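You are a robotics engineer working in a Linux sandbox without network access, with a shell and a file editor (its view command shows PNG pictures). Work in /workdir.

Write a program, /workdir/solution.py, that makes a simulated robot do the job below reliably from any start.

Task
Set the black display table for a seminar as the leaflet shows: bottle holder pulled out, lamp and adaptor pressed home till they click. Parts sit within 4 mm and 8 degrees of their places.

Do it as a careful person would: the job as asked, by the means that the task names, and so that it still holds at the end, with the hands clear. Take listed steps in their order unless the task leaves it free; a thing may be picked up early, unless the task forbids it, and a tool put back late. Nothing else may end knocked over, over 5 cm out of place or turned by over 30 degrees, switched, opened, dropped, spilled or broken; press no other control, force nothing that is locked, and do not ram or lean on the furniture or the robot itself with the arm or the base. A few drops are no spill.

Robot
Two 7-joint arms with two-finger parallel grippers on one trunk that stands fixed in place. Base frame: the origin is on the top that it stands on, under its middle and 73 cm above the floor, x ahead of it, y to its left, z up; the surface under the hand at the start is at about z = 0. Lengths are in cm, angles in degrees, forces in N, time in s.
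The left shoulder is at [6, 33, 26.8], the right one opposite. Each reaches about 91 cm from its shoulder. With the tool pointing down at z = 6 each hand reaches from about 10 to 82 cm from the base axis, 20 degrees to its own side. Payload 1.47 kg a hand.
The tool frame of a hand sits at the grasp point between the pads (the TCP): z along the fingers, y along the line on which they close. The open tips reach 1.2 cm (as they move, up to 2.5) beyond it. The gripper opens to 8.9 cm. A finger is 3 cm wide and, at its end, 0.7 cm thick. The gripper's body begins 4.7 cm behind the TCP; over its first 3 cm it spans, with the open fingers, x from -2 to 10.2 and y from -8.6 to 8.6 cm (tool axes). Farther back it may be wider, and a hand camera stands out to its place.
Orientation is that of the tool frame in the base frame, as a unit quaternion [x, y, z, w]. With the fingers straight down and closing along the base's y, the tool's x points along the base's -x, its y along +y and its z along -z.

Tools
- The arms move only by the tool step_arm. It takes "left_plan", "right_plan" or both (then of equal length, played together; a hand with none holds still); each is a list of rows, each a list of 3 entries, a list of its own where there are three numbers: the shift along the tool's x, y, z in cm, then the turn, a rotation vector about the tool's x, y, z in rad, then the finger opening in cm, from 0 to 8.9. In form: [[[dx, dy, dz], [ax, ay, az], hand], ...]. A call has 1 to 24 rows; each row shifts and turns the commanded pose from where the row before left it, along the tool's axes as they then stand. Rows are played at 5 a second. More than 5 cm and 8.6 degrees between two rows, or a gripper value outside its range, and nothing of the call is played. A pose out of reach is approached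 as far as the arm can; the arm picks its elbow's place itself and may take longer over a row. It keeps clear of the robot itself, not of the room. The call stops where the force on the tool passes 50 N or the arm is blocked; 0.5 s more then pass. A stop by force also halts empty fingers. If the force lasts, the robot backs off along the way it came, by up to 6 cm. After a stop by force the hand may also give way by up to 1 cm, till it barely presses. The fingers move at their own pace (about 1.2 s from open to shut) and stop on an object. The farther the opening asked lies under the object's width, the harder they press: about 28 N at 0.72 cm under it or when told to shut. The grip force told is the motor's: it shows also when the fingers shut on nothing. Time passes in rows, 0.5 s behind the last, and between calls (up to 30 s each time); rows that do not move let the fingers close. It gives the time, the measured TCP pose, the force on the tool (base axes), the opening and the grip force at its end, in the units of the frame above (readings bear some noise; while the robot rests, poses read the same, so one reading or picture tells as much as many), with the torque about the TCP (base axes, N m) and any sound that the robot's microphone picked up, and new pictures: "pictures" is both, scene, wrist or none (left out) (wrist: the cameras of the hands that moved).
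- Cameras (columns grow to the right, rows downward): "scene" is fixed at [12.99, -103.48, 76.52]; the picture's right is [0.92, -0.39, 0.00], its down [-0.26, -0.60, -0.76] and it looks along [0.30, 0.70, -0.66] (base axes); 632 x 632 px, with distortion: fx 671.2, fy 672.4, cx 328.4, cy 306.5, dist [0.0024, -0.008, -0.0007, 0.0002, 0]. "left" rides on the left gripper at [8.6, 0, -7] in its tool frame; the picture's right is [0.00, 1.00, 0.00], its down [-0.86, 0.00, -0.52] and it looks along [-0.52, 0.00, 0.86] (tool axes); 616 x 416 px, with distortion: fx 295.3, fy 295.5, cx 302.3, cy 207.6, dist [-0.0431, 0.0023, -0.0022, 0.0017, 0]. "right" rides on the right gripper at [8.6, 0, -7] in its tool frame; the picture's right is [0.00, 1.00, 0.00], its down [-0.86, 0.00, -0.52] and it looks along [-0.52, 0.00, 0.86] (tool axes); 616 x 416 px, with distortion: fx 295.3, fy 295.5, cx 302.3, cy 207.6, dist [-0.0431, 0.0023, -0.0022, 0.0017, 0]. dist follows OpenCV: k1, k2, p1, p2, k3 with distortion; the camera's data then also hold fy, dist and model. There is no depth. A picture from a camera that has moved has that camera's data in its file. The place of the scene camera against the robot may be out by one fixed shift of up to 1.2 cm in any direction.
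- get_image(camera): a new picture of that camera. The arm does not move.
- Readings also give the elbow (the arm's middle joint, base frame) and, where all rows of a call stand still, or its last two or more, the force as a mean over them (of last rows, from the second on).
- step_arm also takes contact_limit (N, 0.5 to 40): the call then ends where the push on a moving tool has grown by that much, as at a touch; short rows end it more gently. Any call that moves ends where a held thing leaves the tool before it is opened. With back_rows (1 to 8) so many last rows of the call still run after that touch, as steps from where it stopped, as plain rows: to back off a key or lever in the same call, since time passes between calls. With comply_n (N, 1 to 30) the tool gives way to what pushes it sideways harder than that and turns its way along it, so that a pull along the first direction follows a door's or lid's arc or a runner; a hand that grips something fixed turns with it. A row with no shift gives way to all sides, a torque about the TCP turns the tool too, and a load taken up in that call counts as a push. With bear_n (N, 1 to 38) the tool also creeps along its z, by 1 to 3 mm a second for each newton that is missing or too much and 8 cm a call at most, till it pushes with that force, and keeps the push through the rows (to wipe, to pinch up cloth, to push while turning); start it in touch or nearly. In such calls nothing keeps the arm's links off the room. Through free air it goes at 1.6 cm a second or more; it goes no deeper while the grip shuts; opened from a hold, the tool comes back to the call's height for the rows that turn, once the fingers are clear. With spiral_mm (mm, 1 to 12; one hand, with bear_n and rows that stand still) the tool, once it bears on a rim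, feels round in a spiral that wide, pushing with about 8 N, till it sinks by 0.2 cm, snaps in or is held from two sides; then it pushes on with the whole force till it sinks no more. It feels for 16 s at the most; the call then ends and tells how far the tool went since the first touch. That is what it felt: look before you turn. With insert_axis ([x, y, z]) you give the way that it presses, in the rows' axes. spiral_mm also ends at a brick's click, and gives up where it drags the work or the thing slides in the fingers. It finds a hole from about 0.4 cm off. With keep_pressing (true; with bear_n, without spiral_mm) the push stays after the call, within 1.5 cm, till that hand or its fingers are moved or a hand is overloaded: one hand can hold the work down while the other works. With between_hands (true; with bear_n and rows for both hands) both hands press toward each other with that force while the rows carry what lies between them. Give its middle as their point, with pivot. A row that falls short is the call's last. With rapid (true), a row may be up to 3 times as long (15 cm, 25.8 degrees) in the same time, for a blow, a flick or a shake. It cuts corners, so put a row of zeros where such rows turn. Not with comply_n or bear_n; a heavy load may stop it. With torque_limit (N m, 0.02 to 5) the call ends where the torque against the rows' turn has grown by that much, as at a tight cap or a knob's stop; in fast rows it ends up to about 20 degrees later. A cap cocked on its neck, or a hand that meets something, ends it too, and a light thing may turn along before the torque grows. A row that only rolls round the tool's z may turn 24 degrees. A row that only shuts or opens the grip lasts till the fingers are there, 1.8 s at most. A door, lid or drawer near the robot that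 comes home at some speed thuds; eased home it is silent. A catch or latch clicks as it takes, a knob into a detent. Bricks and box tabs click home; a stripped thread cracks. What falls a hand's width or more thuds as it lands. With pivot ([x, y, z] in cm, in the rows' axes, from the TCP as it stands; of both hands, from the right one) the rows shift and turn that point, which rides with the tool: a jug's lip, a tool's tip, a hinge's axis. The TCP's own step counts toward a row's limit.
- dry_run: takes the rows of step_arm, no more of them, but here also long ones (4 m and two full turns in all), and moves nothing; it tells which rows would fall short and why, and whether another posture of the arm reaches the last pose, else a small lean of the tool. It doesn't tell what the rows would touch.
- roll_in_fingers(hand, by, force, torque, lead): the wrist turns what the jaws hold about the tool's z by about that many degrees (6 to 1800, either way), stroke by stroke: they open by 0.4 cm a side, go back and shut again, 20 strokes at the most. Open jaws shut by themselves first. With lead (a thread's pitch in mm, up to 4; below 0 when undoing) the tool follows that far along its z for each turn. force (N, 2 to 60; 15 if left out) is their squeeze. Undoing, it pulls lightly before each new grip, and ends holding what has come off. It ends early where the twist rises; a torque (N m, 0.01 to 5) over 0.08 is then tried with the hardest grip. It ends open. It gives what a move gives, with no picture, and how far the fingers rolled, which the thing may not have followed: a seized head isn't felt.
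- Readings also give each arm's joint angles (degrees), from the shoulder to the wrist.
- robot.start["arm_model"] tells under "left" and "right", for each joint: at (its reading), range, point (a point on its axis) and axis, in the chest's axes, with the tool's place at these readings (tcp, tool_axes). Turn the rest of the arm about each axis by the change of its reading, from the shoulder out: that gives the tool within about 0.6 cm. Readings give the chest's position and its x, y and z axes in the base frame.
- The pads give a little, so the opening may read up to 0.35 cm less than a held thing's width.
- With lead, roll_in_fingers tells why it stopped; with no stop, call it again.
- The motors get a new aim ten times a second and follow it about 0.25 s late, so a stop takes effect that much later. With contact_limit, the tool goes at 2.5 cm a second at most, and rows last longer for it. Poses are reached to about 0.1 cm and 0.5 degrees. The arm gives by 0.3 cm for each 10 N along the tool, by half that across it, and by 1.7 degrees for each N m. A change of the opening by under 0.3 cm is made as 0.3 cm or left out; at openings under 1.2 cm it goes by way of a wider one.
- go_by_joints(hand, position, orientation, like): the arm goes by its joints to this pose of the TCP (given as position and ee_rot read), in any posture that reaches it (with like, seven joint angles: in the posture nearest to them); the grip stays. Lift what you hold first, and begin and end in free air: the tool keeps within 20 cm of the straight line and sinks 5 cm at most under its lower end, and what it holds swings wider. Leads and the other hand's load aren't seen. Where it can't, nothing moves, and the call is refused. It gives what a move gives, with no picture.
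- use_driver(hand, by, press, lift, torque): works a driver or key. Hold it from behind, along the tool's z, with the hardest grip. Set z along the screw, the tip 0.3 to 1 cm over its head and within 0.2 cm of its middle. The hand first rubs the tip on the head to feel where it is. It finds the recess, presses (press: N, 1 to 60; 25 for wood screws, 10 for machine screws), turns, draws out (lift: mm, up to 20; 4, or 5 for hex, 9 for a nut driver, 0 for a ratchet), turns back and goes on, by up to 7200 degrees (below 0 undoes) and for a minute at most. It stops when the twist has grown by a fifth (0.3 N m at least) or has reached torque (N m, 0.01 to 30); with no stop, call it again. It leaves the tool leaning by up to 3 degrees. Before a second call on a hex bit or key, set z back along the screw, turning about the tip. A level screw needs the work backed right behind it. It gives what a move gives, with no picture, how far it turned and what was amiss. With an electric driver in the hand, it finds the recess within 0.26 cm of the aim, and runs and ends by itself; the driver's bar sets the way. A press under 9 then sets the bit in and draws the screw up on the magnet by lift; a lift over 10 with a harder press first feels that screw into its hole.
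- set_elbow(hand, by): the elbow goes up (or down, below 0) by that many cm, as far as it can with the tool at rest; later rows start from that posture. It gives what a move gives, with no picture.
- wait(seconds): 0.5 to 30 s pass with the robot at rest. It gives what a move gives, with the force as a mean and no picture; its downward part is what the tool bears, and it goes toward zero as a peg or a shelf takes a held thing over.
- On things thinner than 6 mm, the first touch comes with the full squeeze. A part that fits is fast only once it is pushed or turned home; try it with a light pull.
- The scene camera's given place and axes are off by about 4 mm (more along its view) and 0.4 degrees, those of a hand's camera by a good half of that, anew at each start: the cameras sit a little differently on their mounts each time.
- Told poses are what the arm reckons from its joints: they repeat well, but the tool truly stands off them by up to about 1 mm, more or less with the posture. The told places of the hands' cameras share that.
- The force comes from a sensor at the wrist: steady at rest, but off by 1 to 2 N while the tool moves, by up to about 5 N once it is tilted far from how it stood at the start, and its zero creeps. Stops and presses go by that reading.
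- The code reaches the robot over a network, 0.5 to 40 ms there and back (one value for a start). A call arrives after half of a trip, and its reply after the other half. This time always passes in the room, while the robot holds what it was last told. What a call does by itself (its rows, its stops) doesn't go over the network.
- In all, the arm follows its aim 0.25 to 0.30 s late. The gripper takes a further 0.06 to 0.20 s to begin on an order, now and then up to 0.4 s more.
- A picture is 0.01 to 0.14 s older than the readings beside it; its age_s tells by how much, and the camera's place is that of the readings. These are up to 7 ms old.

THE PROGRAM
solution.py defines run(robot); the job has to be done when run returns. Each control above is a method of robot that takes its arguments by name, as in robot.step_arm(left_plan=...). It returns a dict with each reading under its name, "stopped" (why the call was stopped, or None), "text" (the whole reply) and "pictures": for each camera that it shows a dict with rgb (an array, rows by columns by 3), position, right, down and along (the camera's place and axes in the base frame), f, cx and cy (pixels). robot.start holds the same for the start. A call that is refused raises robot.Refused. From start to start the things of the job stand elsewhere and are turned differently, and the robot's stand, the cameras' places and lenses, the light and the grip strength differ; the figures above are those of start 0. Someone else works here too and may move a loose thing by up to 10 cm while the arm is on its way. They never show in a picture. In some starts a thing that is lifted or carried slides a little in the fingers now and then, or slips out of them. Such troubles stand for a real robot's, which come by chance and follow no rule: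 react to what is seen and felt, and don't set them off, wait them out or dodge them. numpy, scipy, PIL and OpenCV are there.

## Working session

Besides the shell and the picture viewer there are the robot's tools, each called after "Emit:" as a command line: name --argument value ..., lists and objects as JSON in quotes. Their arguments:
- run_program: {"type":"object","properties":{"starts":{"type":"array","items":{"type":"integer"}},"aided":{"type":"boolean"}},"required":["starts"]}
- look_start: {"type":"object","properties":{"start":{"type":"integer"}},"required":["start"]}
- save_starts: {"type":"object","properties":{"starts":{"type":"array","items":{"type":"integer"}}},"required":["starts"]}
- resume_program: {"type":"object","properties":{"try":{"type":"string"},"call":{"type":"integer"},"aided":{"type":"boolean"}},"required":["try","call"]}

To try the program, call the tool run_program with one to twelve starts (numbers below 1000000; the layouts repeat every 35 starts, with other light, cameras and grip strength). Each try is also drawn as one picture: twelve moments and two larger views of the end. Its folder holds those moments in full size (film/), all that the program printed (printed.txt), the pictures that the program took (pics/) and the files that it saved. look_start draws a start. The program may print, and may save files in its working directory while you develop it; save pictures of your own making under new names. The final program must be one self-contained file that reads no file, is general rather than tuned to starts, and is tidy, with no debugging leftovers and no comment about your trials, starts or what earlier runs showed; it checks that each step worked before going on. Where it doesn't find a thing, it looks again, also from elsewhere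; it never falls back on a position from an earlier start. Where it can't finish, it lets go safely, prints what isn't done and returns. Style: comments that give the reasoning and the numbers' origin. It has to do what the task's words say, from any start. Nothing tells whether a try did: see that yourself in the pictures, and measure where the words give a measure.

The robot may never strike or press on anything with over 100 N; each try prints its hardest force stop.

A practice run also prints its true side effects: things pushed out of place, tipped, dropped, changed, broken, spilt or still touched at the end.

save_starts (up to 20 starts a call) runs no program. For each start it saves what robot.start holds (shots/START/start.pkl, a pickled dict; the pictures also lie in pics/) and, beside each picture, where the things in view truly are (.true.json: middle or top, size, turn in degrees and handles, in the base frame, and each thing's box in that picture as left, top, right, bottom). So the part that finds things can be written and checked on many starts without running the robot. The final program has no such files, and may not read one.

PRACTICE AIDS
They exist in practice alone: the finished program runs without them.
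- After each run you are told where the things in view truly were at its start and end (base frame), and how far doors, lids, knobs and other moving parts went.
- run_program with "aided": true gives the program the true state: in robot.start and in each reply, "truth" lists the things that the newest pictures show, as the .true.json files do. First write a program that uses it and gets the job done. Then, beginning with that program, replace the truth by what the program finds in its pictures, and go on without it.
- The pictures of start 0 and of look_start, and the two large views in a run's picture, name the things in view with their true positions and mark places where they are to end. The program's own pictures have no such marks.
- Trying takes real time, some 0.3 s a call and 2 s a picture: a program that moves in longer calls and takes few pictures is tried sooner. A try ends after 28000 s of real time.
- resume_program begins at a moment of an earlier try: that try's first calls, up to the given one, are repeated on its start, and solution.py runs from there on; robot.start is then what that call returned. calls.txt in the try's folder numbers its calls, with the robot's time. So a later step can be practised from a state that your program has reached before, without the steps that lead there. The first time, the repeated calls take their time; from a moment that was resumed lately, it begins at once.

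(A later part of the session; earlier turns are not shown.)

```bash
cd /workdir; cat src/40_parts.py
```

```text
# ---------------------------------------------------------------------------
# The things of the job. Sizes were measured with the hand cameras and by touch.
# ---------------------------------------------------------------------------

# The table's frame: origin on the worktop under the middle of its front edge,
# x away from the robot, y to the left.
TOP = 6.7                      # height of the table's top
POCKET = (9.92, 6.85)          # for the pen block; its rim stands 0.2 proud
SOCKET = (10.42, -10.11)       # for the adaptor; its plate stands 0.3 proud
LAMP_FOOT = (9.92, -22.29)     # for the post; its rim stands 0.2 proud
SLOT_X, LONG_SLOT_Y, SHORT_SLOT_Y = 2.74, -1.49, -18.43
SLOT_WIDTH, SLOT_DEPTH = 1.46, 1.3
HOLDER_Y, HOLDER_TRAVEL = 18.35, 8.6
HOLDER_HOLE = 4.4              # the middle of its hole, behind its front
BLOCK_HOLES = (-1.6, 1.6)
HUB = 5.6                      # the lamp head's socket lies this far along its x
STAND, REST = 1.2, 0.85        # heights of what stands in a wooden stand, or in the adaptor's rest
COLLARS = ((3.0, 4.5), (2.8, -4.7), (-3.2, -4.7))   # on the marker board: the post's, and the markers'
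WEDGE = 33                     # degrees by which a device leans in its slot
ALL_ROUND = range(0, 360, 30)
ROLLS = (0, 12, -12)
PHONE_GRIPS = [(0, 0, 1.5), (0, 0, 4.5), (0, 0, -3)]
SPARE = 1.2       # the fingers open this much wider than what they take or leave
VIEW_RISE = 9.0   # from this far above a grip, the camera has the part in its middle

WORKTOP = Box((-60, -200, -20), (200, 200, 0))
# Other jobs stand to both sides, with leaflets of their own at the back. There are walls
# behind the bench and at its left end; far to the right, nothing is known to be free.
SURROUNDINGS = [Box((-15, 46, 0), (45, 110, 7)), Box((13, 53, 0), (45, 110, 35)),
                Box((-15, -110, 0), (45, -47, 7)), Box((10, -110, 0), (45, -49, 35)),
                Box((42, -200, 0), (60, 200, 200)), Box((-200, 114, 0), (60, 200, 200)),
                Box((-200, -200, 0), (60, -90, 200))]


def centred(size, corner=0.0):
    return Box(-np.array(size) / 2, np.array(size) / 2, corner)


# A way to take a part: the width held, and the tool's pose in the part's frame.
# A rough grip serves to move the part, but not to fit it.
Grip = collections.namedtuple("Grip", "cost width tool rough")


def cost_of(option):
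    return option.cost


def grips_from_above(point, yaws, width, bite, cost=0.0, rough=False, shifts=(0,), rolls=(0,), lean=45):
    """Grips whose tips reach bite under the point. To keep off things beside the part,
    the tool may shift or pitch between the pads, or roll a little against them;
    it then stays higher, so that the tips' corners go no deeper."""
    grips = []
    for yaw, shift, roll, pitch in itertools.product(yaws, shifts, rolls, range(-lean, lean + 1, 15)):
        higher = 1.5 * abs(np.sin(np.radians(pitch))) + (width + SPARE) / 2 * abs(np.sin(np.radians(roll)))
        tool = (at(*point) @ at(0, 0, higher - bite / 2) @ turn("z", yaw) @ at(shift, 0, 0) @ DOWN
                @ turn("x", roll) @ at(0, 0, bite / 2) @ turn("y", pitch) @ at(0, 0, -tip_reach(width)))
        grips.append(Grip(cost + abs(pitch) / 10 + abs(roll) / 4 + 1.5 * abs(shift), width, tool, rough or roll != 0))
    return grips


# A way for a part to rest: how it is then turned, the height of its middle,
# the faces that it shows to the sky, and the grips that take it so.
Stance = collections.namedtuple("Stance", "turned level faces grips")
ON_SIDE, ON_OTHER_SIDE, ON_EDGE, UPSIDE_DOWN = turn("x", 90), turn("x", -90), turn("y", 90), turn("x", 180)
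ABOUT_FACE = turn("z", 180)
THIN = (STAND, 0, TOP)   # a thin part's floors: it begins in a stand, but may land on its end anywhere


class Part:
    """A thing, with its pose once it has been found. The frame of a loose part lies
    in its middle, z up as it stands; floors are the heights on which it can stand so.
    flips are turns that leave its outline the same, and tell weighs a picture's evidence for one."""

    def __init__(self, name, shape, boxes, grips=(), alike=(0,), floors=(0, TOP), tell=None, flips=(ABOUT_FACE,)):
        self.name, self.shape, self.boxes, self.floors = name, shape, boxes, floors
        self.tell, self.flips = tell, [np.eye(4), *flips]
        self.stances = [Stance(np.eye(4), -boxes[0].low[2], shape and shape.faces, sorted(grips, key=cost_of))]
        self.alike = [turn("z", yaw) for yaw in alike]   # turns that leave it the same
        self.pose = None
        self.stand = None   # its pose in its wooden stand, once it has been taken from there
        self.shots = []     # the pictures that it was found in, till its ends are told apart

    def may_lie(self, turns, paints, points, others=()):
        """Add stances in which it may land after a fall. It is then taken at one of the points, or
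        roughly at one of the others, with the tips 0.25 cm over the surface or as deep as they go."""
        for turned in turns:
            corners = self.boxes[0].placed(turned).corners
            size, grips = np.ptp(corners, axis=0), []
            for point, (width, yaws) in itertools.product([*points, *others], [(size[1], (0, 180)), (size[0], (90, 270))]):
                # A finger under its foot would be in the way at its seat; a flat part has no foot.
                footed = abs((turn("z", yaws[0])[:3, 1] @ turned[:3, :3])[2]) > 0.5 and width > size.min()
                rough = footed or point in others
                if width < WIDE - SPARE:
                    grips += grips_from_above((*carry(turned, point)[:2], corners[:, 2].max()), yaws, width,
                                              min(size[2] - 0.25, 4.2), 1 + rough, rough,
                                              rolls=ROLLS if size[2] > 2.5 and point == points[0] else (0,), lean=60)
            self.stances.append(Stance(turned, -corners[:, 2].min(), self.shape.faces_lying(turned, paints), sorted(
                (grip._replace(tool=inverse(turned) @ grip.tool) for grip in grips), key=cost_of)))
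        return self

    @property
    def stance(self):
        return max(self.stances, key=lambda stance: max(
            (self.pose @ alike)[2, :3] @ stance.turned[2, :3] for alike in self.alike))

    def turn_by(self, flip):
        """Apply the flip. Of the like poses that result, keep the one that its stance's grips are for."""
        self.pose = self.pose @ flip
        top = self.stance.turned[2, :3]
        self.pose = max((self.pose @ alike for alike in self.alike), key=lambda pose: round(pose[2, :3] @ top, 3))

    @property
    def is_thin(self):
        return STAND in self.floors

    @property
    def up(self):
        """The way by which a hand comes to it and lifts it: straight up, unless it leans."""
        return self.pose[:3, :3] @ self.stance.turned[2, :3]

    def spheres(self):
        return np.vstack([box.spheres() for box in self.boxes])

    def offset(self, pose):
        """Distance and angle between the part and pose, turns that leave it the same aside."""
        if len(self.alike) == len(ALL_ROUND):
            return gap(self.pose, pose)[0], np.degrees(np.arccos(min(1.0, self.pose[:3, 2] @ pose[:3, 2])))
        return min((gap(self.pose @ alike, pose) for alike in self.alike), key=lambda both: both[1])

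    def is_end_on(self, tool):
        """Whether it is long and lies along the hand's gaze, which then cannot tell where it ends."""
        return self.boxes[0].low[0] < -3.2 and abs(self.pose[:3, 1] @ tool[:3, 1]) > 0.7

    def stands_at(self, floor):
        return self.pose is not None and self.pose[2, 2] > 0.9 and abs(self.pose[2, 3] + self.boxes[0].low[2] - floor) < 0.3

    def placed(self):
        return [] if self.pose is None else [box.placed(self.pose) for box in self.boxes]


def gap_at_hub(pose, shot, boxes):
    """The lamp head's side shows a gap between its socket and its diffuser, 3.5 cm from
    the middle. Gives how much more that place stands out than its like at the other end."""
    eye = carry(inverse(pose), shot.eye)
    points = carry(pose, [[[(end * (x + dx), 1.25 * np.sign(eye[1]), z) for dx in (-0.3, 0, 0.3) for z in (-0.7, -0.4)]
                           for x in (1.8, 3.5, 5.2)] for end in (1, -1)])
    if pose[2, 2] < 0.9 or abs(eye[1]) < 0.25 * eye[2] or not shot.sees(points.reshape(-1, 3), boxes).all():
        return 0.0
    colours = pick(shot.smooth, shot.project(points)).mean(axis=2)
    contrast = length(np.diff(colours, axis=1)).sum(axis=1) / (length(colours).mean(axis=1) + 25)
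    return contrast[0] - contrast[1]


def warm_back(pose, shot, boxes):
    """A device's back is gold or red, its screen is not. Above 0 if the back faces +y."""
    side = unit(shot.eye - place_of(pose)) @ pose[:3, 1]
    points = carry(pose, [(x, 0.4 * np.sign(side), z) for x in (-2, -1, 0, 1, 2) for z in (1, 3, 5)])
    points = points[shot.sees(points, boxes)]
    if abs(side) < 0.15 or len(points) < 4:
        return 0.0
    return np.sign(side) * (np.median(pick(shot.painted("warm"), shot.project(points))) - 0.5)


def showing(features, body):
    """A tell that counts the points of a part's small features that are seen, less those
    that are not although the Box body leaves them in view."""
    def tell(pose, shot, boxes):
        found = fit(features, pose, [shot], boxes + [body.placed(pose)], spread(0.05, 0.05, 0.05), leaps=0)
        return (found.support - 0.3) * found.count / 15
    return tell


def make_parts():
    holes = [Mark(ring(0.73, 2.15, hole), "dark") for hole in BLOCK_HOLES]
    pins = [Piece.rod([(0.2, -2.95), (0.2, -1.25)], "light", x) for x in (-0.95, 0.95)]
    port = [Mark(oblong(0, 0, 2.98, 0.82, 0.28), "dark")]

    def marker(name):
        return Part(name, Shape([Piece.rod([(0.68, 2.1), (0.66, 5.74), (0.54, 5.86)], "purple"),
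                                 Piece.rod([(0.7, -5.85), (0.7, 2.1)], "white")],
                                [Mark(ring(0.7, 2.1), "purple", normal=None)], [Mark(ring(0.65, 5.6), "purple")]),
                    [centred((1.4, 1.4, 11.8), 0.7)],
                    grips_from_above((0, 0, 5.9), ALL_ROUND, 1.4, 3.2), ALL_ROUND, floors=THIN
                    ).may_lie([ON_SIDE], ["purple", "white"], [(0, 0, 3), (0, 0, 0.5), (0, 0, 4.8)], [(0, 0, -2.5), (0, 0, -4.8)])

    parts = [
        Part("table",
             Shape(marks=[Mark(oblong(*POCKET, TOP + 0.2, 4.15, 6.95), "light"),
                          Mark(oblong(*SOCKET, TOP + 0.15, 8.39, 8.39), "white"),
                          Mark(oblong(*LAMP_FOOT, TOP + 0.2, 2.11, 2.11), "light"),
                          Mark(oblong(SLOT_X, LONG_SLOT_Y, TOP, SLOT_WIDTH, 23.41), "dark"),
                          Mark(oblong(SLOT_X, SHORT_SLOT_Y, TOP, SLOT_WIDTH, 8.43), "dark")],
                   faces=[Mark(oblong(7.5, 0, TOP, 15, 54.6), "black"), Mark(oblong(*SOCKET, TOP, 8.4, 8.4), "white")],
                   spacing=0.4),
             [Box((0, -27.3, 4.9), (40.2, 27.3, TOP), corner=3)]),
        # The leaflet's frame lies under the middle of its lower edge; it leans back by 27 degrees.
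        Part("leaflet",
             Shape(marks=[Mark([(5.4, 21, TOP + 10.7), (0, 21, TOP + 0.1), (0, -21, TOP + 0.1), (5.4, -21, TOP + 10.7)],
                               "white", normal=(-0.89, 0, 0.45), closed=False)], spacing=0.8),
             [Box((0, -21, 0), (1, 21, 29.7), pose=at(0, 0, TOP) @ turn("y", 27)),
              Box((7, -21, TOP), (19.3, 21, TOP + 14))]),
        # The holder's frame is the table's, moved to the holder's middle line and out with it.
        Part("bottle holder",
             Shape([Piece.box((-1.7, -1.02, 5.3), (-0.15, 1.02, 7.25), "green", 0.2)],
                   [Mark(ring(3.05, 6.2, HOLDER_HOLE, count=48))]),
             [Box((0, -4.1, 0.8), (11.6, 4.1, 6.2)), Box((-1.75, -1, 5.3), (0, 1, 7.25))],
             grips_from_above((-2.05, 0, 7.1), (0, 180), 2.0, 1.9)),
        Part("marker board", None, [Box((-6, -7, -1.8), (6, 7, STAND - 1.8))]
             + [centred((2.6, 2.6, 3.6)).placed(at(x, y)) for x, y in COLLARS]),
        Part("device block", None, [centred((17, 9, 3))]),
        Part("adaptor rest", Shape([Piece.box((-3.2, -2.2, -1.25), (3.2, 2.2, 1.25))],
                                   faces=[Mark(oblong(0, 0, 1.25, 6.4, 4.4), "timber")]),
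             [centred((6.4, 4.4, 2.5))], alike=(0, 180), floors=[0]),
        Part("pen block",
             Shape([Piece.box((-3, -1.6, -2.2), (3, 1.6, 2.15), "green", 0.1)], holes,
                   [Mark(oblong(0, 0, 2.2, 6, 3.2), "green")]),
             [centred((6, 3.2, 4.4))],
             grips_from_above((0, 0, 2.2), (0, 180), 3.2, 1.8, shifts=(0, 1.5, -1.5), rolls=ROLLS)
             + grips_from_above((0, 0, 2.2), (90, 270), 6.0, 1.8, cost=0.7, shifts=(0, 1, -1)), (0, 180),
             tell=showing(Shape(marks=holes), centred((5, 2.2, 3.4))), flips=[UPSIDE_DOWN]
             ).may_lie([ON_SIDE, ON_EDGE, UPSIDE_DOWN], ["green"], [(0, 0, 0.9), (0, 0, 1.6)], [(-2, 0, -1), (2, 0, -1)]),
        marker("first marker"), marker("second marker"),
        Part("adaptor",
             Shape([Piece.box((-2.15, -1.47, -1.25), (2.15, 1.47, 2.97), "blue", 0.5), *pins], port,
                   [Mark(oblong(0, 0, 2.7, 4.4, 3), "blue")]),
             [centred((4.4, 3, 5.9))],
             grips_from_above((0, 0, 2.95), (0, 180), 3.0, 2.8, shifts=(0, 1, -1))
             + grips_from_above((0, 0, 2.95), (0, 180), 3.0, 1.8, cost=1.5, shifts=(0, 1, -1), rolls=ROLLS)
             + grips_from_above((0, 0, 2.95), (90, 270), 4.4, 2.8, cost=0.7, shifts=(0, 0.7, -0.7)),
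             (0, 180), floors=(0, REST, TOP),
             tell=showing(Shape(pins, port, spacing=0.2), Box((-2, -1.3, -1.1), (2, 1.3, 2.6))),
             flips=[at(0, 0, 0.86) @ turn("y", angle) @ at(0, 0, -0.86) for angle in (90, 180, 270)]
             ).may_lie([ON_SIDE, ON_EDGE, UPSIDE_DOWN], ["blue"], [(0, 0, 0.5), (0, 0, 1.5)], [(-1.3, 0, 0.5), (1.3, 0, 0.5)]),
        Part("lamp post",
             Shape([Piece.box((-0.6, -0.6, -8.5), (0.6, 0.6, 8.5), None, 0.05)],
                   [Mark(oblong(0, 0, 8.5, 1.2, 1.2))], [Mark(oblong(0, 0, 8.5, 1.2, 1.2), "white")]),
             [centred((1.2, 1.2, 17))],
             grips_from_above((0, 0, 8.5), (0, 90, 180, 270), 1.2, 3.5), (0, 90, 180, 270), floors=THIN
             ).may_lie([ON_SIDE], ["white"], [(0, 0, 3), (0, 0, -1), (0, 0, 7)], [(0, 0, -4), (0, 0, -7)]),
        Part("lamp head",
             Shape([Piece.box((-6.9, -1.3, 0.2), (6.9, 1.3, 1), "white", 0.15),
                    Piece.box((4.3, -1.3, -1), (6.9, 1.3, 0.2), "white"), Piece.box((-6.5, -1.1, -1), (2.7, 1.1, 0.2))],
                   faces=[Mark(oblong(0, 0, 1, 13.8, 2.6), "white")]),
             [centred((13.8, 2.6, 2))],
             grips_from_above((5.3, 0, 1), (0, 180), 2.6, 1.6, rolls=ROLLS)
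             + [grip for x in (3, 0.5, -2.5, -5) for grip in
                grips_from_above((x, 0, 1), (0, 180), 2.6, 1.6, cost=abs(x) / 3, rough=True, rolls=ROLLS)],
             tell=gap_at_hub
             ).may_lie([ON_SIDE, ON_OTHER_SIDE, ON_EDGE, UPSIDE_DOWN], ["white"] * 3, [(1.5, 0, 0), (-4.5, 0, 0)], [(5.5, 0, 0)]),
        Part("bottle",
             Shape([Piece.rod([(1.51, 6.85), (1.51, 8.3), (1.43, 8.38)], "teal"),
                    Piece.rod([(2.35, -8.3), (2.9, -7.75), (2.9, 1.7), (2.5, 3.6), (1.8, 5.4), (1.25, 6.85)])],
                   [Mark(ring(1.51, 6.85), "teal", normal=None)], [Mark(ring(1.55, 8.1), "teal")]),
             [Box((-2.9, -2.9, -8.3), (2.9, 2.9, 3.7), 2.9), Box((-2.3, -2.3, 1.7), (2.3, 2.3, 6.3), 2.3),
              Box((-1.55, -1.55, 5.2), (1.55, 1.55, 8.3), 1.55)],
             grips_from_above((0, 0, 8.3), ALL_ROUND, 3.1, 1.8), ALL_ROUND
             ).may_lie([ON_SIDE], ["teal", "water"], [(0, 0, -0.5), (0, 0, 1)], [(0, 0, -3.5)]),
        # The devices' screens face along their -y.
        Part("tablet",
             Shape([Piece.box((-10.5, -0.44, -6.9), (10.5, 0.38, 7.05), None, (0.8, 0.2, 0.8))],
                   faces=[Mark(oblong(0, 0, 6.8, 21, 0.8), "white")], spacing=0.5),
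             [centred((21.3, 1, 13.8))], grips_from_above((0, 0, 6.9), (0, 180), 0.8, 3.2),
             floors=(*THIN, TOP - SLOT_DEPTH), tell=warm_back),
        Part("phone",
             Shape([Piece.box((-3.35, -0.36, -7), (3.35, 0.4, 7.03), None, (0.85, 0.2, 0.85))],
                   faces=[Mark(oblong(0, 0, 5.5, 6.8, 0.8), "red")]),
             [centred((6.8, 0.8, 14))], grips_from_above((0, 0, 7), (0, 180), 0.8, 3.2),
             floors=(*THIN, TOP - SLOT_DEPTH), tell=warm_back
             ).may_lie([ON_SIDE], ["red"], [], PHONE_GRIPS).may_lie([ON_OTHER_SIDE], ["black"], [], PHONE_GRIPS)]
    return {part.name: part for part in parts}


class Seat:
    """Where a part goes: its pose when home, in the frame of the thing that takes it.
    It enters by depth. A device in a slot then comes to lean back. For a thin part,
    ledge is how far before its seat the table's top is bare, to try its length on."""

    def __init__(self, part, base, home, depth, clicks=False, leans=False, ledge=0.0):
        self.part, self.base, self.home = part, base, home
        self.depth, self.clicks, self.leans, self.ledge = depth, clicks, leans, ledge
        self.clicked = False

    def leaned(self, degrees):
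        """Turned about the slot's middle, with the lower corner kept on the slot's floor."""
        pivot = at(0, 0, self.part.boxes[0].low[2] + self.depth / 2)
        return (self.base.pose @ self.home @ at(0, 0, 0.5 * np.sin(np.radians(degrees)))
                @ pivot @ turn("x", -degrees) @ inverse(pivot))

    @classmethod
    def stop(cls, part, table, pose):
        """A place for the part to wait: its wooden stand, or just a surface."""
        return cls(part, table, inverse(table.pose) @ pose, 2.4 if pose is part.stand else 0.0)

    @property
    def pose(self):
        """Where the hand brings the part. At 6 degrees a device is sure to tip the
        right way, and the hand keeps off the lamp."""
        return self.leaned(6 if self.leans else 0)

    @property
    def rest(self):
        """Where the part ends. A device wedges in its slot."""
        return self.leaned(WEDGE if self.leans else 0)

    def is_near(self, pose):
        return self.base.pose is not None and min(gap(pose, self.rest)[0], gap(pose, self.pose)[0]) < 2.5

    @property
    def filled(self):
        """A device can sit anywhere along its slot, so there the task's 4 mm are checked with
        0.7 mm to spare. Else a part is held to its place by its hole, or is far from it."""
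        if self.part.pose is None or self.base.pose is None or (self.clicks and not self.clicked):
            return False
        distance, angle = self.part.offset(self.rest)
        centred = not self.leans or abs(place_of(inverse(self.rest) @ self.part.pose)[0]) < 0.33
        return centred and distance < 0.7 and angle < 8

    def parting(self, tool, width):
        """The tool poses and openings by which the hand leaves the part. A device is
        let down on the nearer finger, which backs off to 0.5 cm behind its top edge."""
        if not self.leans:
            # A finger that lies under the part has to come out from there first.
            out = [tool @ at(0, 0, -5)] * int(abs(tool[2, 1]) > 0.5)
            return [(pose, width + SPARE) for pose in (tool, *out, raised([tool, *out][-1], VIEW_RISE))]
        upright = self.leaned(0) @ inverse(self.pose) @ tool
        back = self.base.pose[:3, 0] * (7.0 / 2 - 8.0)
        end = at(*back) @ raised(upright, -0.9)
        return [(tool, width + 0.6), (end, 7.0), (raised(end, VIEW_RISE), 7.0)]


def make_seats(parts):
    """The seats, in the leaflet's order."""
    table, block, post = parts["table"], parts["pen block"], parts["lamp post"]
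    seats = [Seat(block, table, flat(*POCKET, 90, 6.9), 2.2)]
    seats += [Seat(parts[name], block, at(hole, 0, 4.45), 3.65)
              for name, hole in zip(("first marker", "second marker"), BLOCK_HOLES)]
    seats += [Seat(parts["adaptor"], table, flat(*SOCKET, 90, 8.3), 1.65, clicks=True),
              Seat(post, table, flat(*LAMP_FOOT, 0, 12.7), 2.7, clicks=True, ledge=2.2),
              Seat(parts["lamp head"], post, flat(0, 0, -90, 8.3) @ at(-HUB, 0, 0), 1.2, clicks=True),
              Seat(parts["bottle"], parts["bottle holder"], at(HOLDER_HOLE, 0, 9.5), 5.0),
              Seat(parts["tablet"], table, flat(SLOT_X, LONG_SLOT_Y, 90, TOP - SLOT_DEPTH + 6.9),
                   SLOT_DEPTH, leans=True, ledge=1.5),
              Seat(parts["phone"], table, flat(SLOT_X, SHORT_SLOT_Y, 90, TOP - SLOT_DEPTH + 7),
                   SLOT_DEPTH, leans=True, ledge=1.5)]
    return {seat.part.name: seat for seat in seats}
```

```bash
cd /workdir; cat src/55_motion.py
```

```text
# ---------------------------------------------------------------------------
# Moving an arm
# ---------------------------------------------------------------------------

# The hand's camera: its place in the tool frame, and the way that it looks.
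LENS, GAZE = np.array([8.56, 0.0, -7.0]), np.array([-0.518, 0.0, 0.856])
SWINGS = (0, 30, -30, 60, -60)   # elbow postures that are tried, as joint 3's angle
ROOM = 1.5        # cm kept from everything in joint moves, which end up to 2 degrees off in posture
SHY = 3.0         # the robot may refuse a joint move that comes nearer than this to its guard zones
SLIDE = 2.5       # how far a part may slide down in the fingers on its way
SKY = 21.0        # nothing loose is taller than the 18.2 cm post; an empty hand stays above this
CARRY = 9.0       # a part is carried low, 2 cm over the table's top, so that a fall does little harm
# How far each joint can move the hand, cm for a rad: sets how finely a move is checked.
LEVERS = np.array([65, 65, 45, 50, 25, 30, 13.0])
# Joints 2 to 6 with the hand down, 30 cm out from the shoulder and 45 cm high: it swings over all.
TUCKED = np.radians([-28, 0, 104, 0, 104])
STIFFNESS = 30.0  # N for each cm that the arm gives along the tool


def viewpoint(like, point, distance):
    """The tool pose, turned as like, whose camera has the point in its middle."""
    pose = like.copy()
    pose[:3, 3] = point - like[:3, :3] @ (LENS + distance * GAZE)
    return pose


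def stations(poses, pace, degrees=8):
    """Poses along the straight legs between the given ones, pace cm apart at most."""
    way = [poses[0]]
    for one, two in zip(poses, poses[1:]):
        distance, angle = gap(one, two)
        count = int(max(distance / pace, angle / degrees)) + 1
        way += [between(one, two, k / count) for k in range(1, count + 1)]
    return np.array(way)


class Arm:
    def __init__(self, rig, hand):
        self.rig, self.hand = rig, hand
        self.chain = Chain(rig.reading, hand)
        self.camera = Camera()
        self.asked = min(WIDE, self.opening)
        self.held = None       # the part in the hand,
        self.hold = None       # its pose in the tool frame,
        self.width = None      # and the opening that it was taken with

    def read(self, name):
        return self.rig.reading[f"{self.hand}_{name}"]

    @property
    def pose(self):
        pose = at(*self.read("position"))
        pose[:3, :3] = Rotation.from_quat(self.read("ee_rot")).as_matrix()
        return pose

    @property
    def joints(self):
        return np.radians(self.read("joint angles"))

    @property
    def opening(self):
        return self.read("opening")

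    @property
    def force(self):
        return np.array(self.read("wrist_force"))

    @property
    def is_empty(self):
        """Whether the fingers have shut on where the held part was."""
        return self.opening < self.width - 0.4

    @property
    def other(self):
        return self.rig.arms[HANDS[self.hand == "left"]]

    def outline(self):
        """The hand and what it holds, as spheres in the tool frame."""
        spheres = hand_spheres(round(self.opening, 1))
        if not self.held:
            return spheres
        slid = inverse(self.pose) @ raised(self.pose @ self.hold, -SLIDE)
        return np.vstack([spheres, *moved_spheres(np.array([self.hold, slid]), self.held.spheres)])

    def spheres(self):
        tool, points, axes = self.chain.forward(self.joints)
        return np.vstack([self.chain.link_spheres(points, axes), moved_spheres(tool, self.outline())])

    def surroundings(self):
        """The robot's parts that may hide things from this hand's camera, as spheres."""
        links = self.chain.link_spheres(*self.chain.forward(self.joints)[1:])
        others = self.other.spheres()
        return np.vstack([links[NEAR_LINKS], others[others[:, 3] > 1], MAST])

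    def parked(self):
        """The posture in which this arm is out of the other's way: turned so far back
        that its bulging shoulder faces outward, and leaning back from the worktop."""
        return np.radians([-160, 12, 0, 70, 0, 58, 0])

    def clearances(self, postures, obstacles, outline, partner, finest=0.0):
        """For each posture: the least distance to the room or to the robot's guard zones, that to
        the latter alone, and the height of the outline's lowest point. partner is the other arm's
        spheres. Only the outline's spheres from the radius finest up count against the room."""
        tools, points, axes = self.chain.forward(np.atleast_2d(postures))
        links, hand = self.chain.link_spheres(points, axes), moved_spheres(tools, outline)
        moving = np.concatenate([links[:, COLUMN.stop:], hand], axis=1)
        clear = obstacles.clearances(moving[:, moving[0, :, 3] >= finest]).reshape(len(moving), -1).min(axis=1)
        # The robot halts up to 2.2 cm from these spheres of its columns and mast, and up to
        # 3.3 cm from those of the other arm. A centimetre of each is left to the callers' margins.
        arm = partner[COLUMN.stop:][partner[COLUMN.stop:, 3] > 0.7]
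        own = np.minimum.reduce([sphere_gaps(moving, np.vstack([MAST, partner[COLUMN]])) - 1.3,
                                 sphere_gaps(hand, links[:, COLUMN]) - 1.3, sphere_gaps(moving, arm) - 2.4,
                                 sphere_gaps(hand, links[:, NEAR_LINKS]),
                                 sphere_gaps(links[:, FAR_LINKS], links[:, :6]) + 1.5])
        return np.minimum(clear, own), own, (hand[..., 2] - hand[..., 3]).min(axis=1)

    def posture(self, poses, obstacles, outline, load=np.zeros((0, 4))):
        """Joints for the first of the tool poses, with room all round for outline and
        load, from which the arm can slide on through the others while the other arm is
        parked. Gives the joints and the worst strain, or None."""
        loaded = np.vstack([outline, load])
        if obstacles.clearances(moved_spheres(poses[0], loaded)).min() < ROOM:
            return None
        partner = self.other.chain.link_spheres(*self.other.chain.forward(self.other.parked)[1:])
        for swing in SWINGS:
            way = [self.chain.solve(poses[0], swing)]
            for pose in poses[1:]:
                way.append(None if way[-1] is None else self.chain.follow(pose, way[-1]))
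            if any(joints is None or self.chain.room(joints) < JOINT_ROOM for joints in way):
                continue
            # Further on, the hand goes near things on purpose: only its larger spheres count.
            clear, own, _ = self.clearances(way, obstacles, outline, partner, finest=3)
            if clear.min() >= 1 and self.clearances(way[0], obstacles, loaded, partner)[0][0] >= ROOM:
                return way[0], max(map(self.chain.strain, way)) + 1.5 * step_up(own.min(), SHY, 1)
        return None

    def route(self, goal, obstacles):
        """Postures that lead to goal by straight joint moves, else None. The way is
        searched through raised and drawn-in copies of both ends. Flying too low costs
        extra, and so does carrying a part high."""
        outline, partner, chain = self.outline(), self.other.spheres(), self.chain
        height = CARRY if self.held else SKY
        nodes = [self.joints, goal]
        ends, _, lowest = self.clearances(np.array(nodes), obstacles, outline, partner)
        for joints, low in zip(nodes[:2], lowest):
            tool = chain.forward(joints)[0]
            outward = (place_of(tool) - chain.shoulder) * [1, 1, 0]
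            rise, over = max(height + 1 - low, 0), max(SKY + 1 - low, 0)
            for lift, radius in dict.fromkeys([(rise, None), (over, None), (over + 9, None), (rise, 32), (over, 32),
                                               (over + 9, 40), (over / 2, 28)]):
                shift = lift * UP + (0 if radius is None else radius * unit(outward) - outward)
                node = chain.follow(at(*shift) @ tool, joints) if length(shift) > 1 else None
                if node is not None and chain.room(node) > JOINT_ROOM:
                    nodes.append(node)
            nodes.append(np.r_[chain.sense * np.arctan2(outward[1], outward[0]), TUCKED, joints[6]])
        for one, two in itertools.combinations(list(nodes[2:]), 2):
            if abs(one[6] - two[6]) > 0.5 and gap(chain.forward(one)[0], chain.forward(two)[0])[0] > 15:
                nodes += [np.r_[one[:6], two[6]], np.r_[two[:6], one[6]]][:max(0, 30 - len(nodes))]

        def price(i, j):
            span = np.abs(nodes[j] - nodes[i]) @ LEVERS
            way = np.linspace(nodes[i], nodes[j], int(span / 3) + 3)
            clear, own, low = self.clearances(way, obstacles, outline, partner)
            # An end that lies in a tight place may be left or reached, but no closer.
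            need = min([ROOM] + [ends[k] - 0.15 for k in (i, j) if k < 2])
            if clear.min() < need:
                return None
            sideways = length(np.diff(chain.forward(way)[0][:, :2, 3], axis=0))
            wrong = 12 * step_up(low[1:], height, height - 3) + bool(self.held) * np.maximum(low[1:] - height, 0) / 4
            return (25 + span + sideways @ wrong + 25 * max(0, 3.5 - clear[1:-1].min())
                    + 15 * max(0, SHY - own[1:-1].min()))

        # Lazy shortest path: a leg is checked only once its bare length makes it the best.
        queue, done = [(0.0, 0.0, True, [0])], set()
        while queue:
            _, spent, checked, path = heapq.heappop(queue)
            if path[-1] in done:
                continue
            rest = np.abs(goal - nodes[path[-1]]) @ LEVERS
            if not checked:
                cost = price(*path[-2:])
                if cost is not None:
                    heapq.heappush(queue, (spent + cost + rest, spent + cost, True, path))
                continue
            if path[-1] == 1:
                return [nodes[i] for i in path[1:]]
            done.add(path[-1])
            for j in set(range(len(nodes))) - done:
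                guess = 25 + (np.abs(nodes[j] - nodes[path[-1]]) + np.abs(goal - nodes[j])) @ LEVERS
                heapq.heappush(queue, (spent + guess, spent, False, path + [j]))
        return None

    def travel(self, goal, obstacles):
        """Go to the posture goal through free air."""
        way = self.route(goal, obstacles)
        if way is None:
            raise Blocked(f"no free way for the {self.hand} arm")
        for node in way:
            # Hops of 45 degrees at most keep the robot's own joint move on the checked line.
            start = self.joints
            hops = int(np.abs(node - start)[:6].max() / np.radians(45)) + 1
            for joints in np.linspace(start, node, hops + 1)[1:]:
                self.hop(joints)

    def hop(self, joints):
        """One straight joint move. If the robot will not make it, rows trace the same line."""
        tool = self.chain.forward(joints)[0]
        try:
            stopped = self.rig.call("go_by_joints", hand=self.hand, position=place_of(tool).tolist(),
                                    orientation=Rotation.from_matrix(tool[:3, :3]).as_quat().tolist(),
                                    like=np.degrees(joints).tolist())["stopped"]
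        except Blocked:
            count = int(np.degrees(np.abs(joints - self.joints)).max() / 6) + 2
            stopped = self.slide(*self.chain.forward(np.linspace(self.joints, joints, count)[1:])[0])
        if stopped and "force" in stopped:
            raise Struck(f"the {self.hand} hand hit something")
        if stopped or gap(self.pose, tool)[0] > 1.5:
            raise Blocked(f"the {self.hand} arm did not arrive: {stopped}")

    @property
    def is_parked(self):
        return np.abs(self.joints - self.parked).max() < 0.15

    def park(self, obstacles):
        if not self.is_parked:
            self.travel(self.parked, obstacles)

    def play(self, rows, **options):
        """Play rows, as many calls as they take. Gives why they stopped, or None."""
        for first in range(0, len(rows), 24):
            reply = self.rig.call("step_arm", **{f"{self.hand}_plan": rows[first:first + 24]}, **options)
            if reply["stopped"]:
                return reply["stopped"]
        return None

    def slide(self, *poses, pace=2.0, opening=None, **options):
        """Move the tool along straight lines through the poses, pace cm a row,
        while the fingers go evenly to opening."""
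        way = stations([self.pose, *poses], pace, min(3 * pace + 1, 8))
        steps = [inverse(one) @ two for one, two in zip(way, way[1:])]
        openings = np.linspace(self.asked, self.asked if opening is None else opening, len(way))[1:]
        self.asked = float(openings[-1])
        stopped = self.play([[place_of(step).tolist(), rotation_vector(step).tolist(), float(opening)]
                             for step, opening in zip(steps, openings)], **options)
        if not stopped and gap(self.pose, way[-1])[0] > 1.0:
            raise Blocked(f"the {self.hand} hand fell short of its aim")
        return stopped

    def nudge(self, shift):
        """Shift the aim of a hand that bears on something, and so may not follow."""
        self.play([[(shift @ self.pose[:3, :3]).tolist(), [0, 0, 0], self.asked]])

    def stand(self, count=1, **options):
        return self.play([[[0, 0, 0], [0, 0, 0], self.asked]] * count, **options)

    def grip(self, opening):
        opening = float(np.clip(opening, 0, WIDE))
        if abs(opening - self.asked) > 0.1:
            self.asked = opening
            self.stand()

    def look(self):
        # The arm trails its aim by 0.3 s and a picture is up to 0.14 s old: let it settle.
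        self.rig.call("wait", seconds=0.5)
        picture = self.rig.call("get_image", camera=self.hand)["pictures"][self.hand]
        return Shot(picture, self.camera, self.pose, self.opening, self.surroundings())


class Rig:
    """The robot, with its newest readings and the sounds that it has heard."""

    def __init__(self, robot):
        self.robot, self.reading = robot, dict(robot.start)
        self.clicks = 0
        self.arms = {hand: Arm(self, hand) for hand in HANDS}

    def call(self, control, **arguments):
        try:
            reply = getattr(self.robot, control)(**arguments)
        except self.robot.Refused as refusal:
            raise Blocked(f"{control} was refused: {refusal}") from refusal
        self.reading.update(reply)
        self.clicks += any(sound in str(reply.get("heard")) for sound in ("snap", "click"))
        return reply
```

```bash
cd /workdir; cat src/60_planning.py
```

```text
# ---------------------------------------------------------------------------
# Choosing a hand, a grip and a way
# ---------------------------------------------------------------------------

Way = collections.namedtuple("Way", "cost joints")
Plan = collections.namedtuple("Plan", "cost arm grip joints")


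class Scene:
    """What stands where, and what the arms can do about it."""

    def __init__(self, rig):
        self.arms = list(rig.arms.values())
        self.parts = make_parts()
        self.seats = make_seats(self.parts)
        self.table = self.parts["table"]
        self.loose = [seat.part for seat in self.seats.values()]
        self.body = np.vstack([MAST] + [arm.spheres()[COLUMN] for arm in self.arms])
        self.blocked = []   # pairs of an arm and a tool pose that it did not get to

    def obstacles(self, *without):
        """The first two boxes are the surfaces that the fingers work close to."""
        if self.table.pose is None:
            # Before the table is found: anything low, and a leaflet and walls as near as they can stand.
            return Obstacles([Box((-60, -200, -20), (200, 200, SKY - 2)), Box((40, -200, 0), (200, 200, 34)),
                              Box((-200, 80, 0), (200, 200, 200)), Box((-200, -200, 0), (200, -90, 200))])
        return Obstacles([WORKTOP] + [box for part in self.parts.values() if part not in without
                                      for box in part.placed()]
                         + [box.placed(self.table.pose) for box in SURROUNDINGS])

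    def go(self, arm, joints, opening):
        """Bring the arm to a posture. Its fingers open only there, where there is room."""
        obstacles = self.obstacles()
        arm.other.park(obstacles)
        arm.grip(min(arm.asked, opening))
        arm.travel(joints, obstacles)
        arm.grip(opening)

    def beside(self, seat, *without):
        """What the hand has to keep off at the seat. A loose base lies under the part."""
        return self.obstacles(seat.part, *without, *[seat.base] * (seat.base.name in self.seats))

    def way_out(self, part):
        """The level shift that takes the part out from under the table's edge."""
        if place_of(part.pose)[2] < TOP - 2:
            slab = Obstacles(self.table.placed())
            spheres = moved_spheres(part.pose, part.spheres)
            spheres[:, 2] = TOP - 0.9
            for distance, way in itertools.product(range(12), ((-1, 0, 0), (0, 1, 0), (0, -1, 0))):
                shift = self.table.pose[:3, :3] @ way * distance
                if slab.clearances(spheres + [*shift, 0]).min() > 0.7:
                    return shift
        return np.zeros(3)

    def approach(self, arm, moves, obstacles, rises, up=UP, load=np.zeros((0, 4))):
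        """The Way to slide the hand through moves, which are (tool pose, opening),
        coming from one of the rises above the first; None if there is none."""
        poses, openings = zip(*moves)
        outlines = [hand_spheres(round(min(opening, WIDE), 1)) for opening in openings]
        spheres = np.array([moved_spheres(*pair) for pair in
                            [(raised(poses[0], rises[0], up), outlines[0]), *zip(poses, outlines)]])
        for swept in (spheres[1], np.linspace(spheres[:-1], spheres[1:], 7)):
            clear = obstacles.clearances(swept).min(axis=0)
            # The surfaces' heights are sure; a thing's place only to a few millimetres.
            if clear[:2].min() < 0.15 or clear[2:].min() < 0.35:
                return None
        if sphere_gaps(spheres[1], self.body) < 2.3:
            return None
        crowding = (step_up(clear[1], 0.8, 0.15) ** 2 + (step_up(clear[2:], 2.0, 0.35) ** 2).sum()) * 2
        gaps = [gap(pose, poses[0]) for other, pose in self.blocked if other is arm]
        doubt = sum(4 * step_up(angle, 45, 0) for distance, angle in gaps if distance < 3)
        for rise in rises:
            found = arm.posture([raised(poses[0], rise, up), *poses], obstacles, outlines[0], load)
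            if found:
                return Way(crowding + doubt + found[1] + (rise - rises[0]) / 5, found[0])
        return None

    def way_to_take(self, arm, part, grip, shift, obstacles):
        grasp, up = part.pose @ grip.tool, part.up
        out = at(*shift) @ raised(grasp, 0.3, up)
        moves = [(grasp, grip.width + SPARE), (out, grip.width), (raised(out, VIEW_RISE, up), grip.width)]
        way = self.approach(arm, moves, obstacles, VIEW_RISE + np.array([0, 5, 10]), up)
        # An arm that is too stretched to lift the part over everything may find no way on.
        stretched = way and arm.chain.follow(raised(out, SKY), way.joints) is None
        return way._replace(cost=way.cost + 2) if stretched else way

    def way_to_leave(self, arm, seat, hold, width, obstacles, known=None):
        """The cheapest Way to seat a part that sits in the hand as hold, and which of
        its like turns it then takes; None if there is none."""
        known, ways = {} if known is None else known, []
        for alike in seat.part.alike:
            tool = seat.pose @ alike @ inverse(hold)
            key = (arm.hand, width, (np.round(tool, 2) + 0).tobytes())
            if key not in known:
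                known[key] = self.approach(arm, [(tool, width), *seat.parting(tool, width)], obstacles,
                                           seat.depth + SLIDE + ROOM + np.array([0, 3, 6]),
                                           load=moved_spheres(hold, seat.part.spheres))
            if known[key]:
                ways.append((known[key], alike))
        return min(ways, key=lambda way: way[0].cost, default=None)

    def plan(self, seat, rough=False, ignoring=(), takes=None):
        """The cheapest Plan that brings a part from where it is to the seat, or None.
        takes keeps the ways to take it, for further calls with the part unmoved."""
        part, takes, known, best = seat.part, {} if takes is None else takes, {}, None
        obstacles, beside = self.obstacles(part, *ignoring), self.beside(seat, *ignoring)
        ends, shift = [seat.pose @ alike for alike in part.alike], self.way_out(part)
        for (number, grip), arm in itertools.product(enumerate(part.stance.grips), self.arms):
            if best and grip.cost >= best.cost - 0.2:
                break
            # A hand cannot come to a seat from below.
            if (grip.rough and not rough) or all((end @ grip.tool)[2, 2] > 0.1 for end in ends):
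                continue
            if (number, arm) not in takes:
                takes[number, arm] = self.way_to_take(arm, part, grip, shift, obstacles)
            take = takes[number, arm]
            if not take or (best and grip.cost + take.cost >= best.cost):
                continue
            leave = self.way_to_leave(arm, seat, inverse(grip.tool), grip.width, beside, known)
            if leave and (not best or grip.cost + take.cost + leave[0].cost < best.cost):
                best = Plan(grip.cost + take.cost + leave[0].cost, arm, grip, take.joints)
        return best

    def plan_pull(self, ignoring=()):
        """The cheapest Plan that draws the bottle holder out by its knob, or None."""
        holder, plans = self.parts["bottle holder"], []
        out = self.table.pose @ at(-HOLDER_TRAVEL, HOLDER_Y)
        loose = [box for part in self.loose if part not in ignoring for box in part.placed()]
        if Obstacles(loose).clearances(moved_spheres(out, holder.spheres)).min() < 1:
            return None
        obstacles = self.obstacles(holder, *ignoring)
        for grip, arm in itertools.product(holder.stance.grips, self.arms):
            poses = holder.pose @ grip.tool, out @ grip.tool, raised(out @ grip.tool, VIEW_RISE)
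            way = self.approach(arm, [(pose, grip.width + SPARE) for pose in poses], obstacles, [VIEW_RISE])
            if way:
                plans.append(Plan(grip.cost + way.cost, arm, grip, way.joints))
        return min(plans, key=cost_of, default=None)

    def free_spots(self, part):
        """Places where the part can wait, those farthest from all other work first."""
        spots = [carry(self.table.pose, (x, y, TOP)) for x in (5, 8) for y in (15, 18.5, 22)]
        spots += [np.array([x, y, 0.0]) for x in (9, 14, 19) for y in range(-21, 22, 6)]
        busy = [other.pose for other in self.loose if other is not part]
        busy += [self.table.pose @ at(x, y) for x, y in (POCKET, SOCKET, LAMP_FOOT, (-3, -8), (-3, 5),
                                                         (-4, HOLDER_Y), (-10, HOLDER_Y))]
        busy = np.array([place_of(pose)[:2] for pose in busy if pose is not None])
        return sorted(spots, key=lambda spot: -length(busy - spot[:2]).min())

    def stops(self, part, stance):
        """Seats at which the part could wait in this stance, spot by spot."""
        upright = stance is part.stances[0]
        if upright and part.is_thin:
            # Thin parts do not stand by themselves.
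            if part.stand is not None and not part.stands_at(STAND):
                stop = Seat.stop(part, self.table, part.stand)
                yield [stop, Seat(part, self.table, stop.home @ ABOUT_FACE, stop.depth)]
            return
        obstacles = self.obstacles(part)
        for x, y, z in self.free_spots(part):
            poses = [flat(x, y, yaw, z + stance.level) @ stance.turned
                     for yaw in range(0, 360 // len(part.alike) if upright else 360, 45)]
            yield [Seat.stop(part, self.table, pose) for pose in poses
                   if obstacles.clearances(moved_spheres(raised(pose, 1.5), part.spheres)).min() > 1.4]

    def best_stop(self, part, stance, onward):
        """The cheapest of the first few stops that the part can be brought to, and for which
        onward() then gives a Plan. Gives the cost of both moves and the stop, or None."""
        here, takes, best, tried = part.pose, {}, None, 0
        for stops in self.stops(part, stance):
            for stop in stops:
                first = self.plan(stop, rough=True, takes=takes)
                if not first or (best and first.cost >= best[0]):
                    continue
                part.pose = stop.pose
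                second = onward()
                part.pose, tried = here, tried + 1
                if second and (not best or first.cost + second.cost < best[0]):
                    best = first.cost + second.cost, stop
            if tried >= (3 if best else 16) or (takes and not any(takes.values())):
                break
        return best

    def detour(self, seat):
        """The best_stop that brings the seat's part nearer to being fitted. It is stood up
        if that can be done. Else it is laid on its side, where there is room to do so."""
        part = seat.part

        def plan_to_stand():
            takes = {}
            stops = itertools.islice(itertools.chain(*self.stops(part, part.stances[0])), 12)
            return next(filter(None, (self.plan(stop, True, takes=takes) for stop in stops)), None) or self.plan(seat)

        best = self.best_stop(part, part.stances[0], lambda: self.plan(seat))
        if part.stance is not part.stances[0]:
            for stance in part.stances[1:]:
                if not best and abs(stance.turned[2, 2]) < 0.5 and stance.level < 3.5:
                    best = self.best_stop(part, stance, plan_to_stand)
        return best
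```

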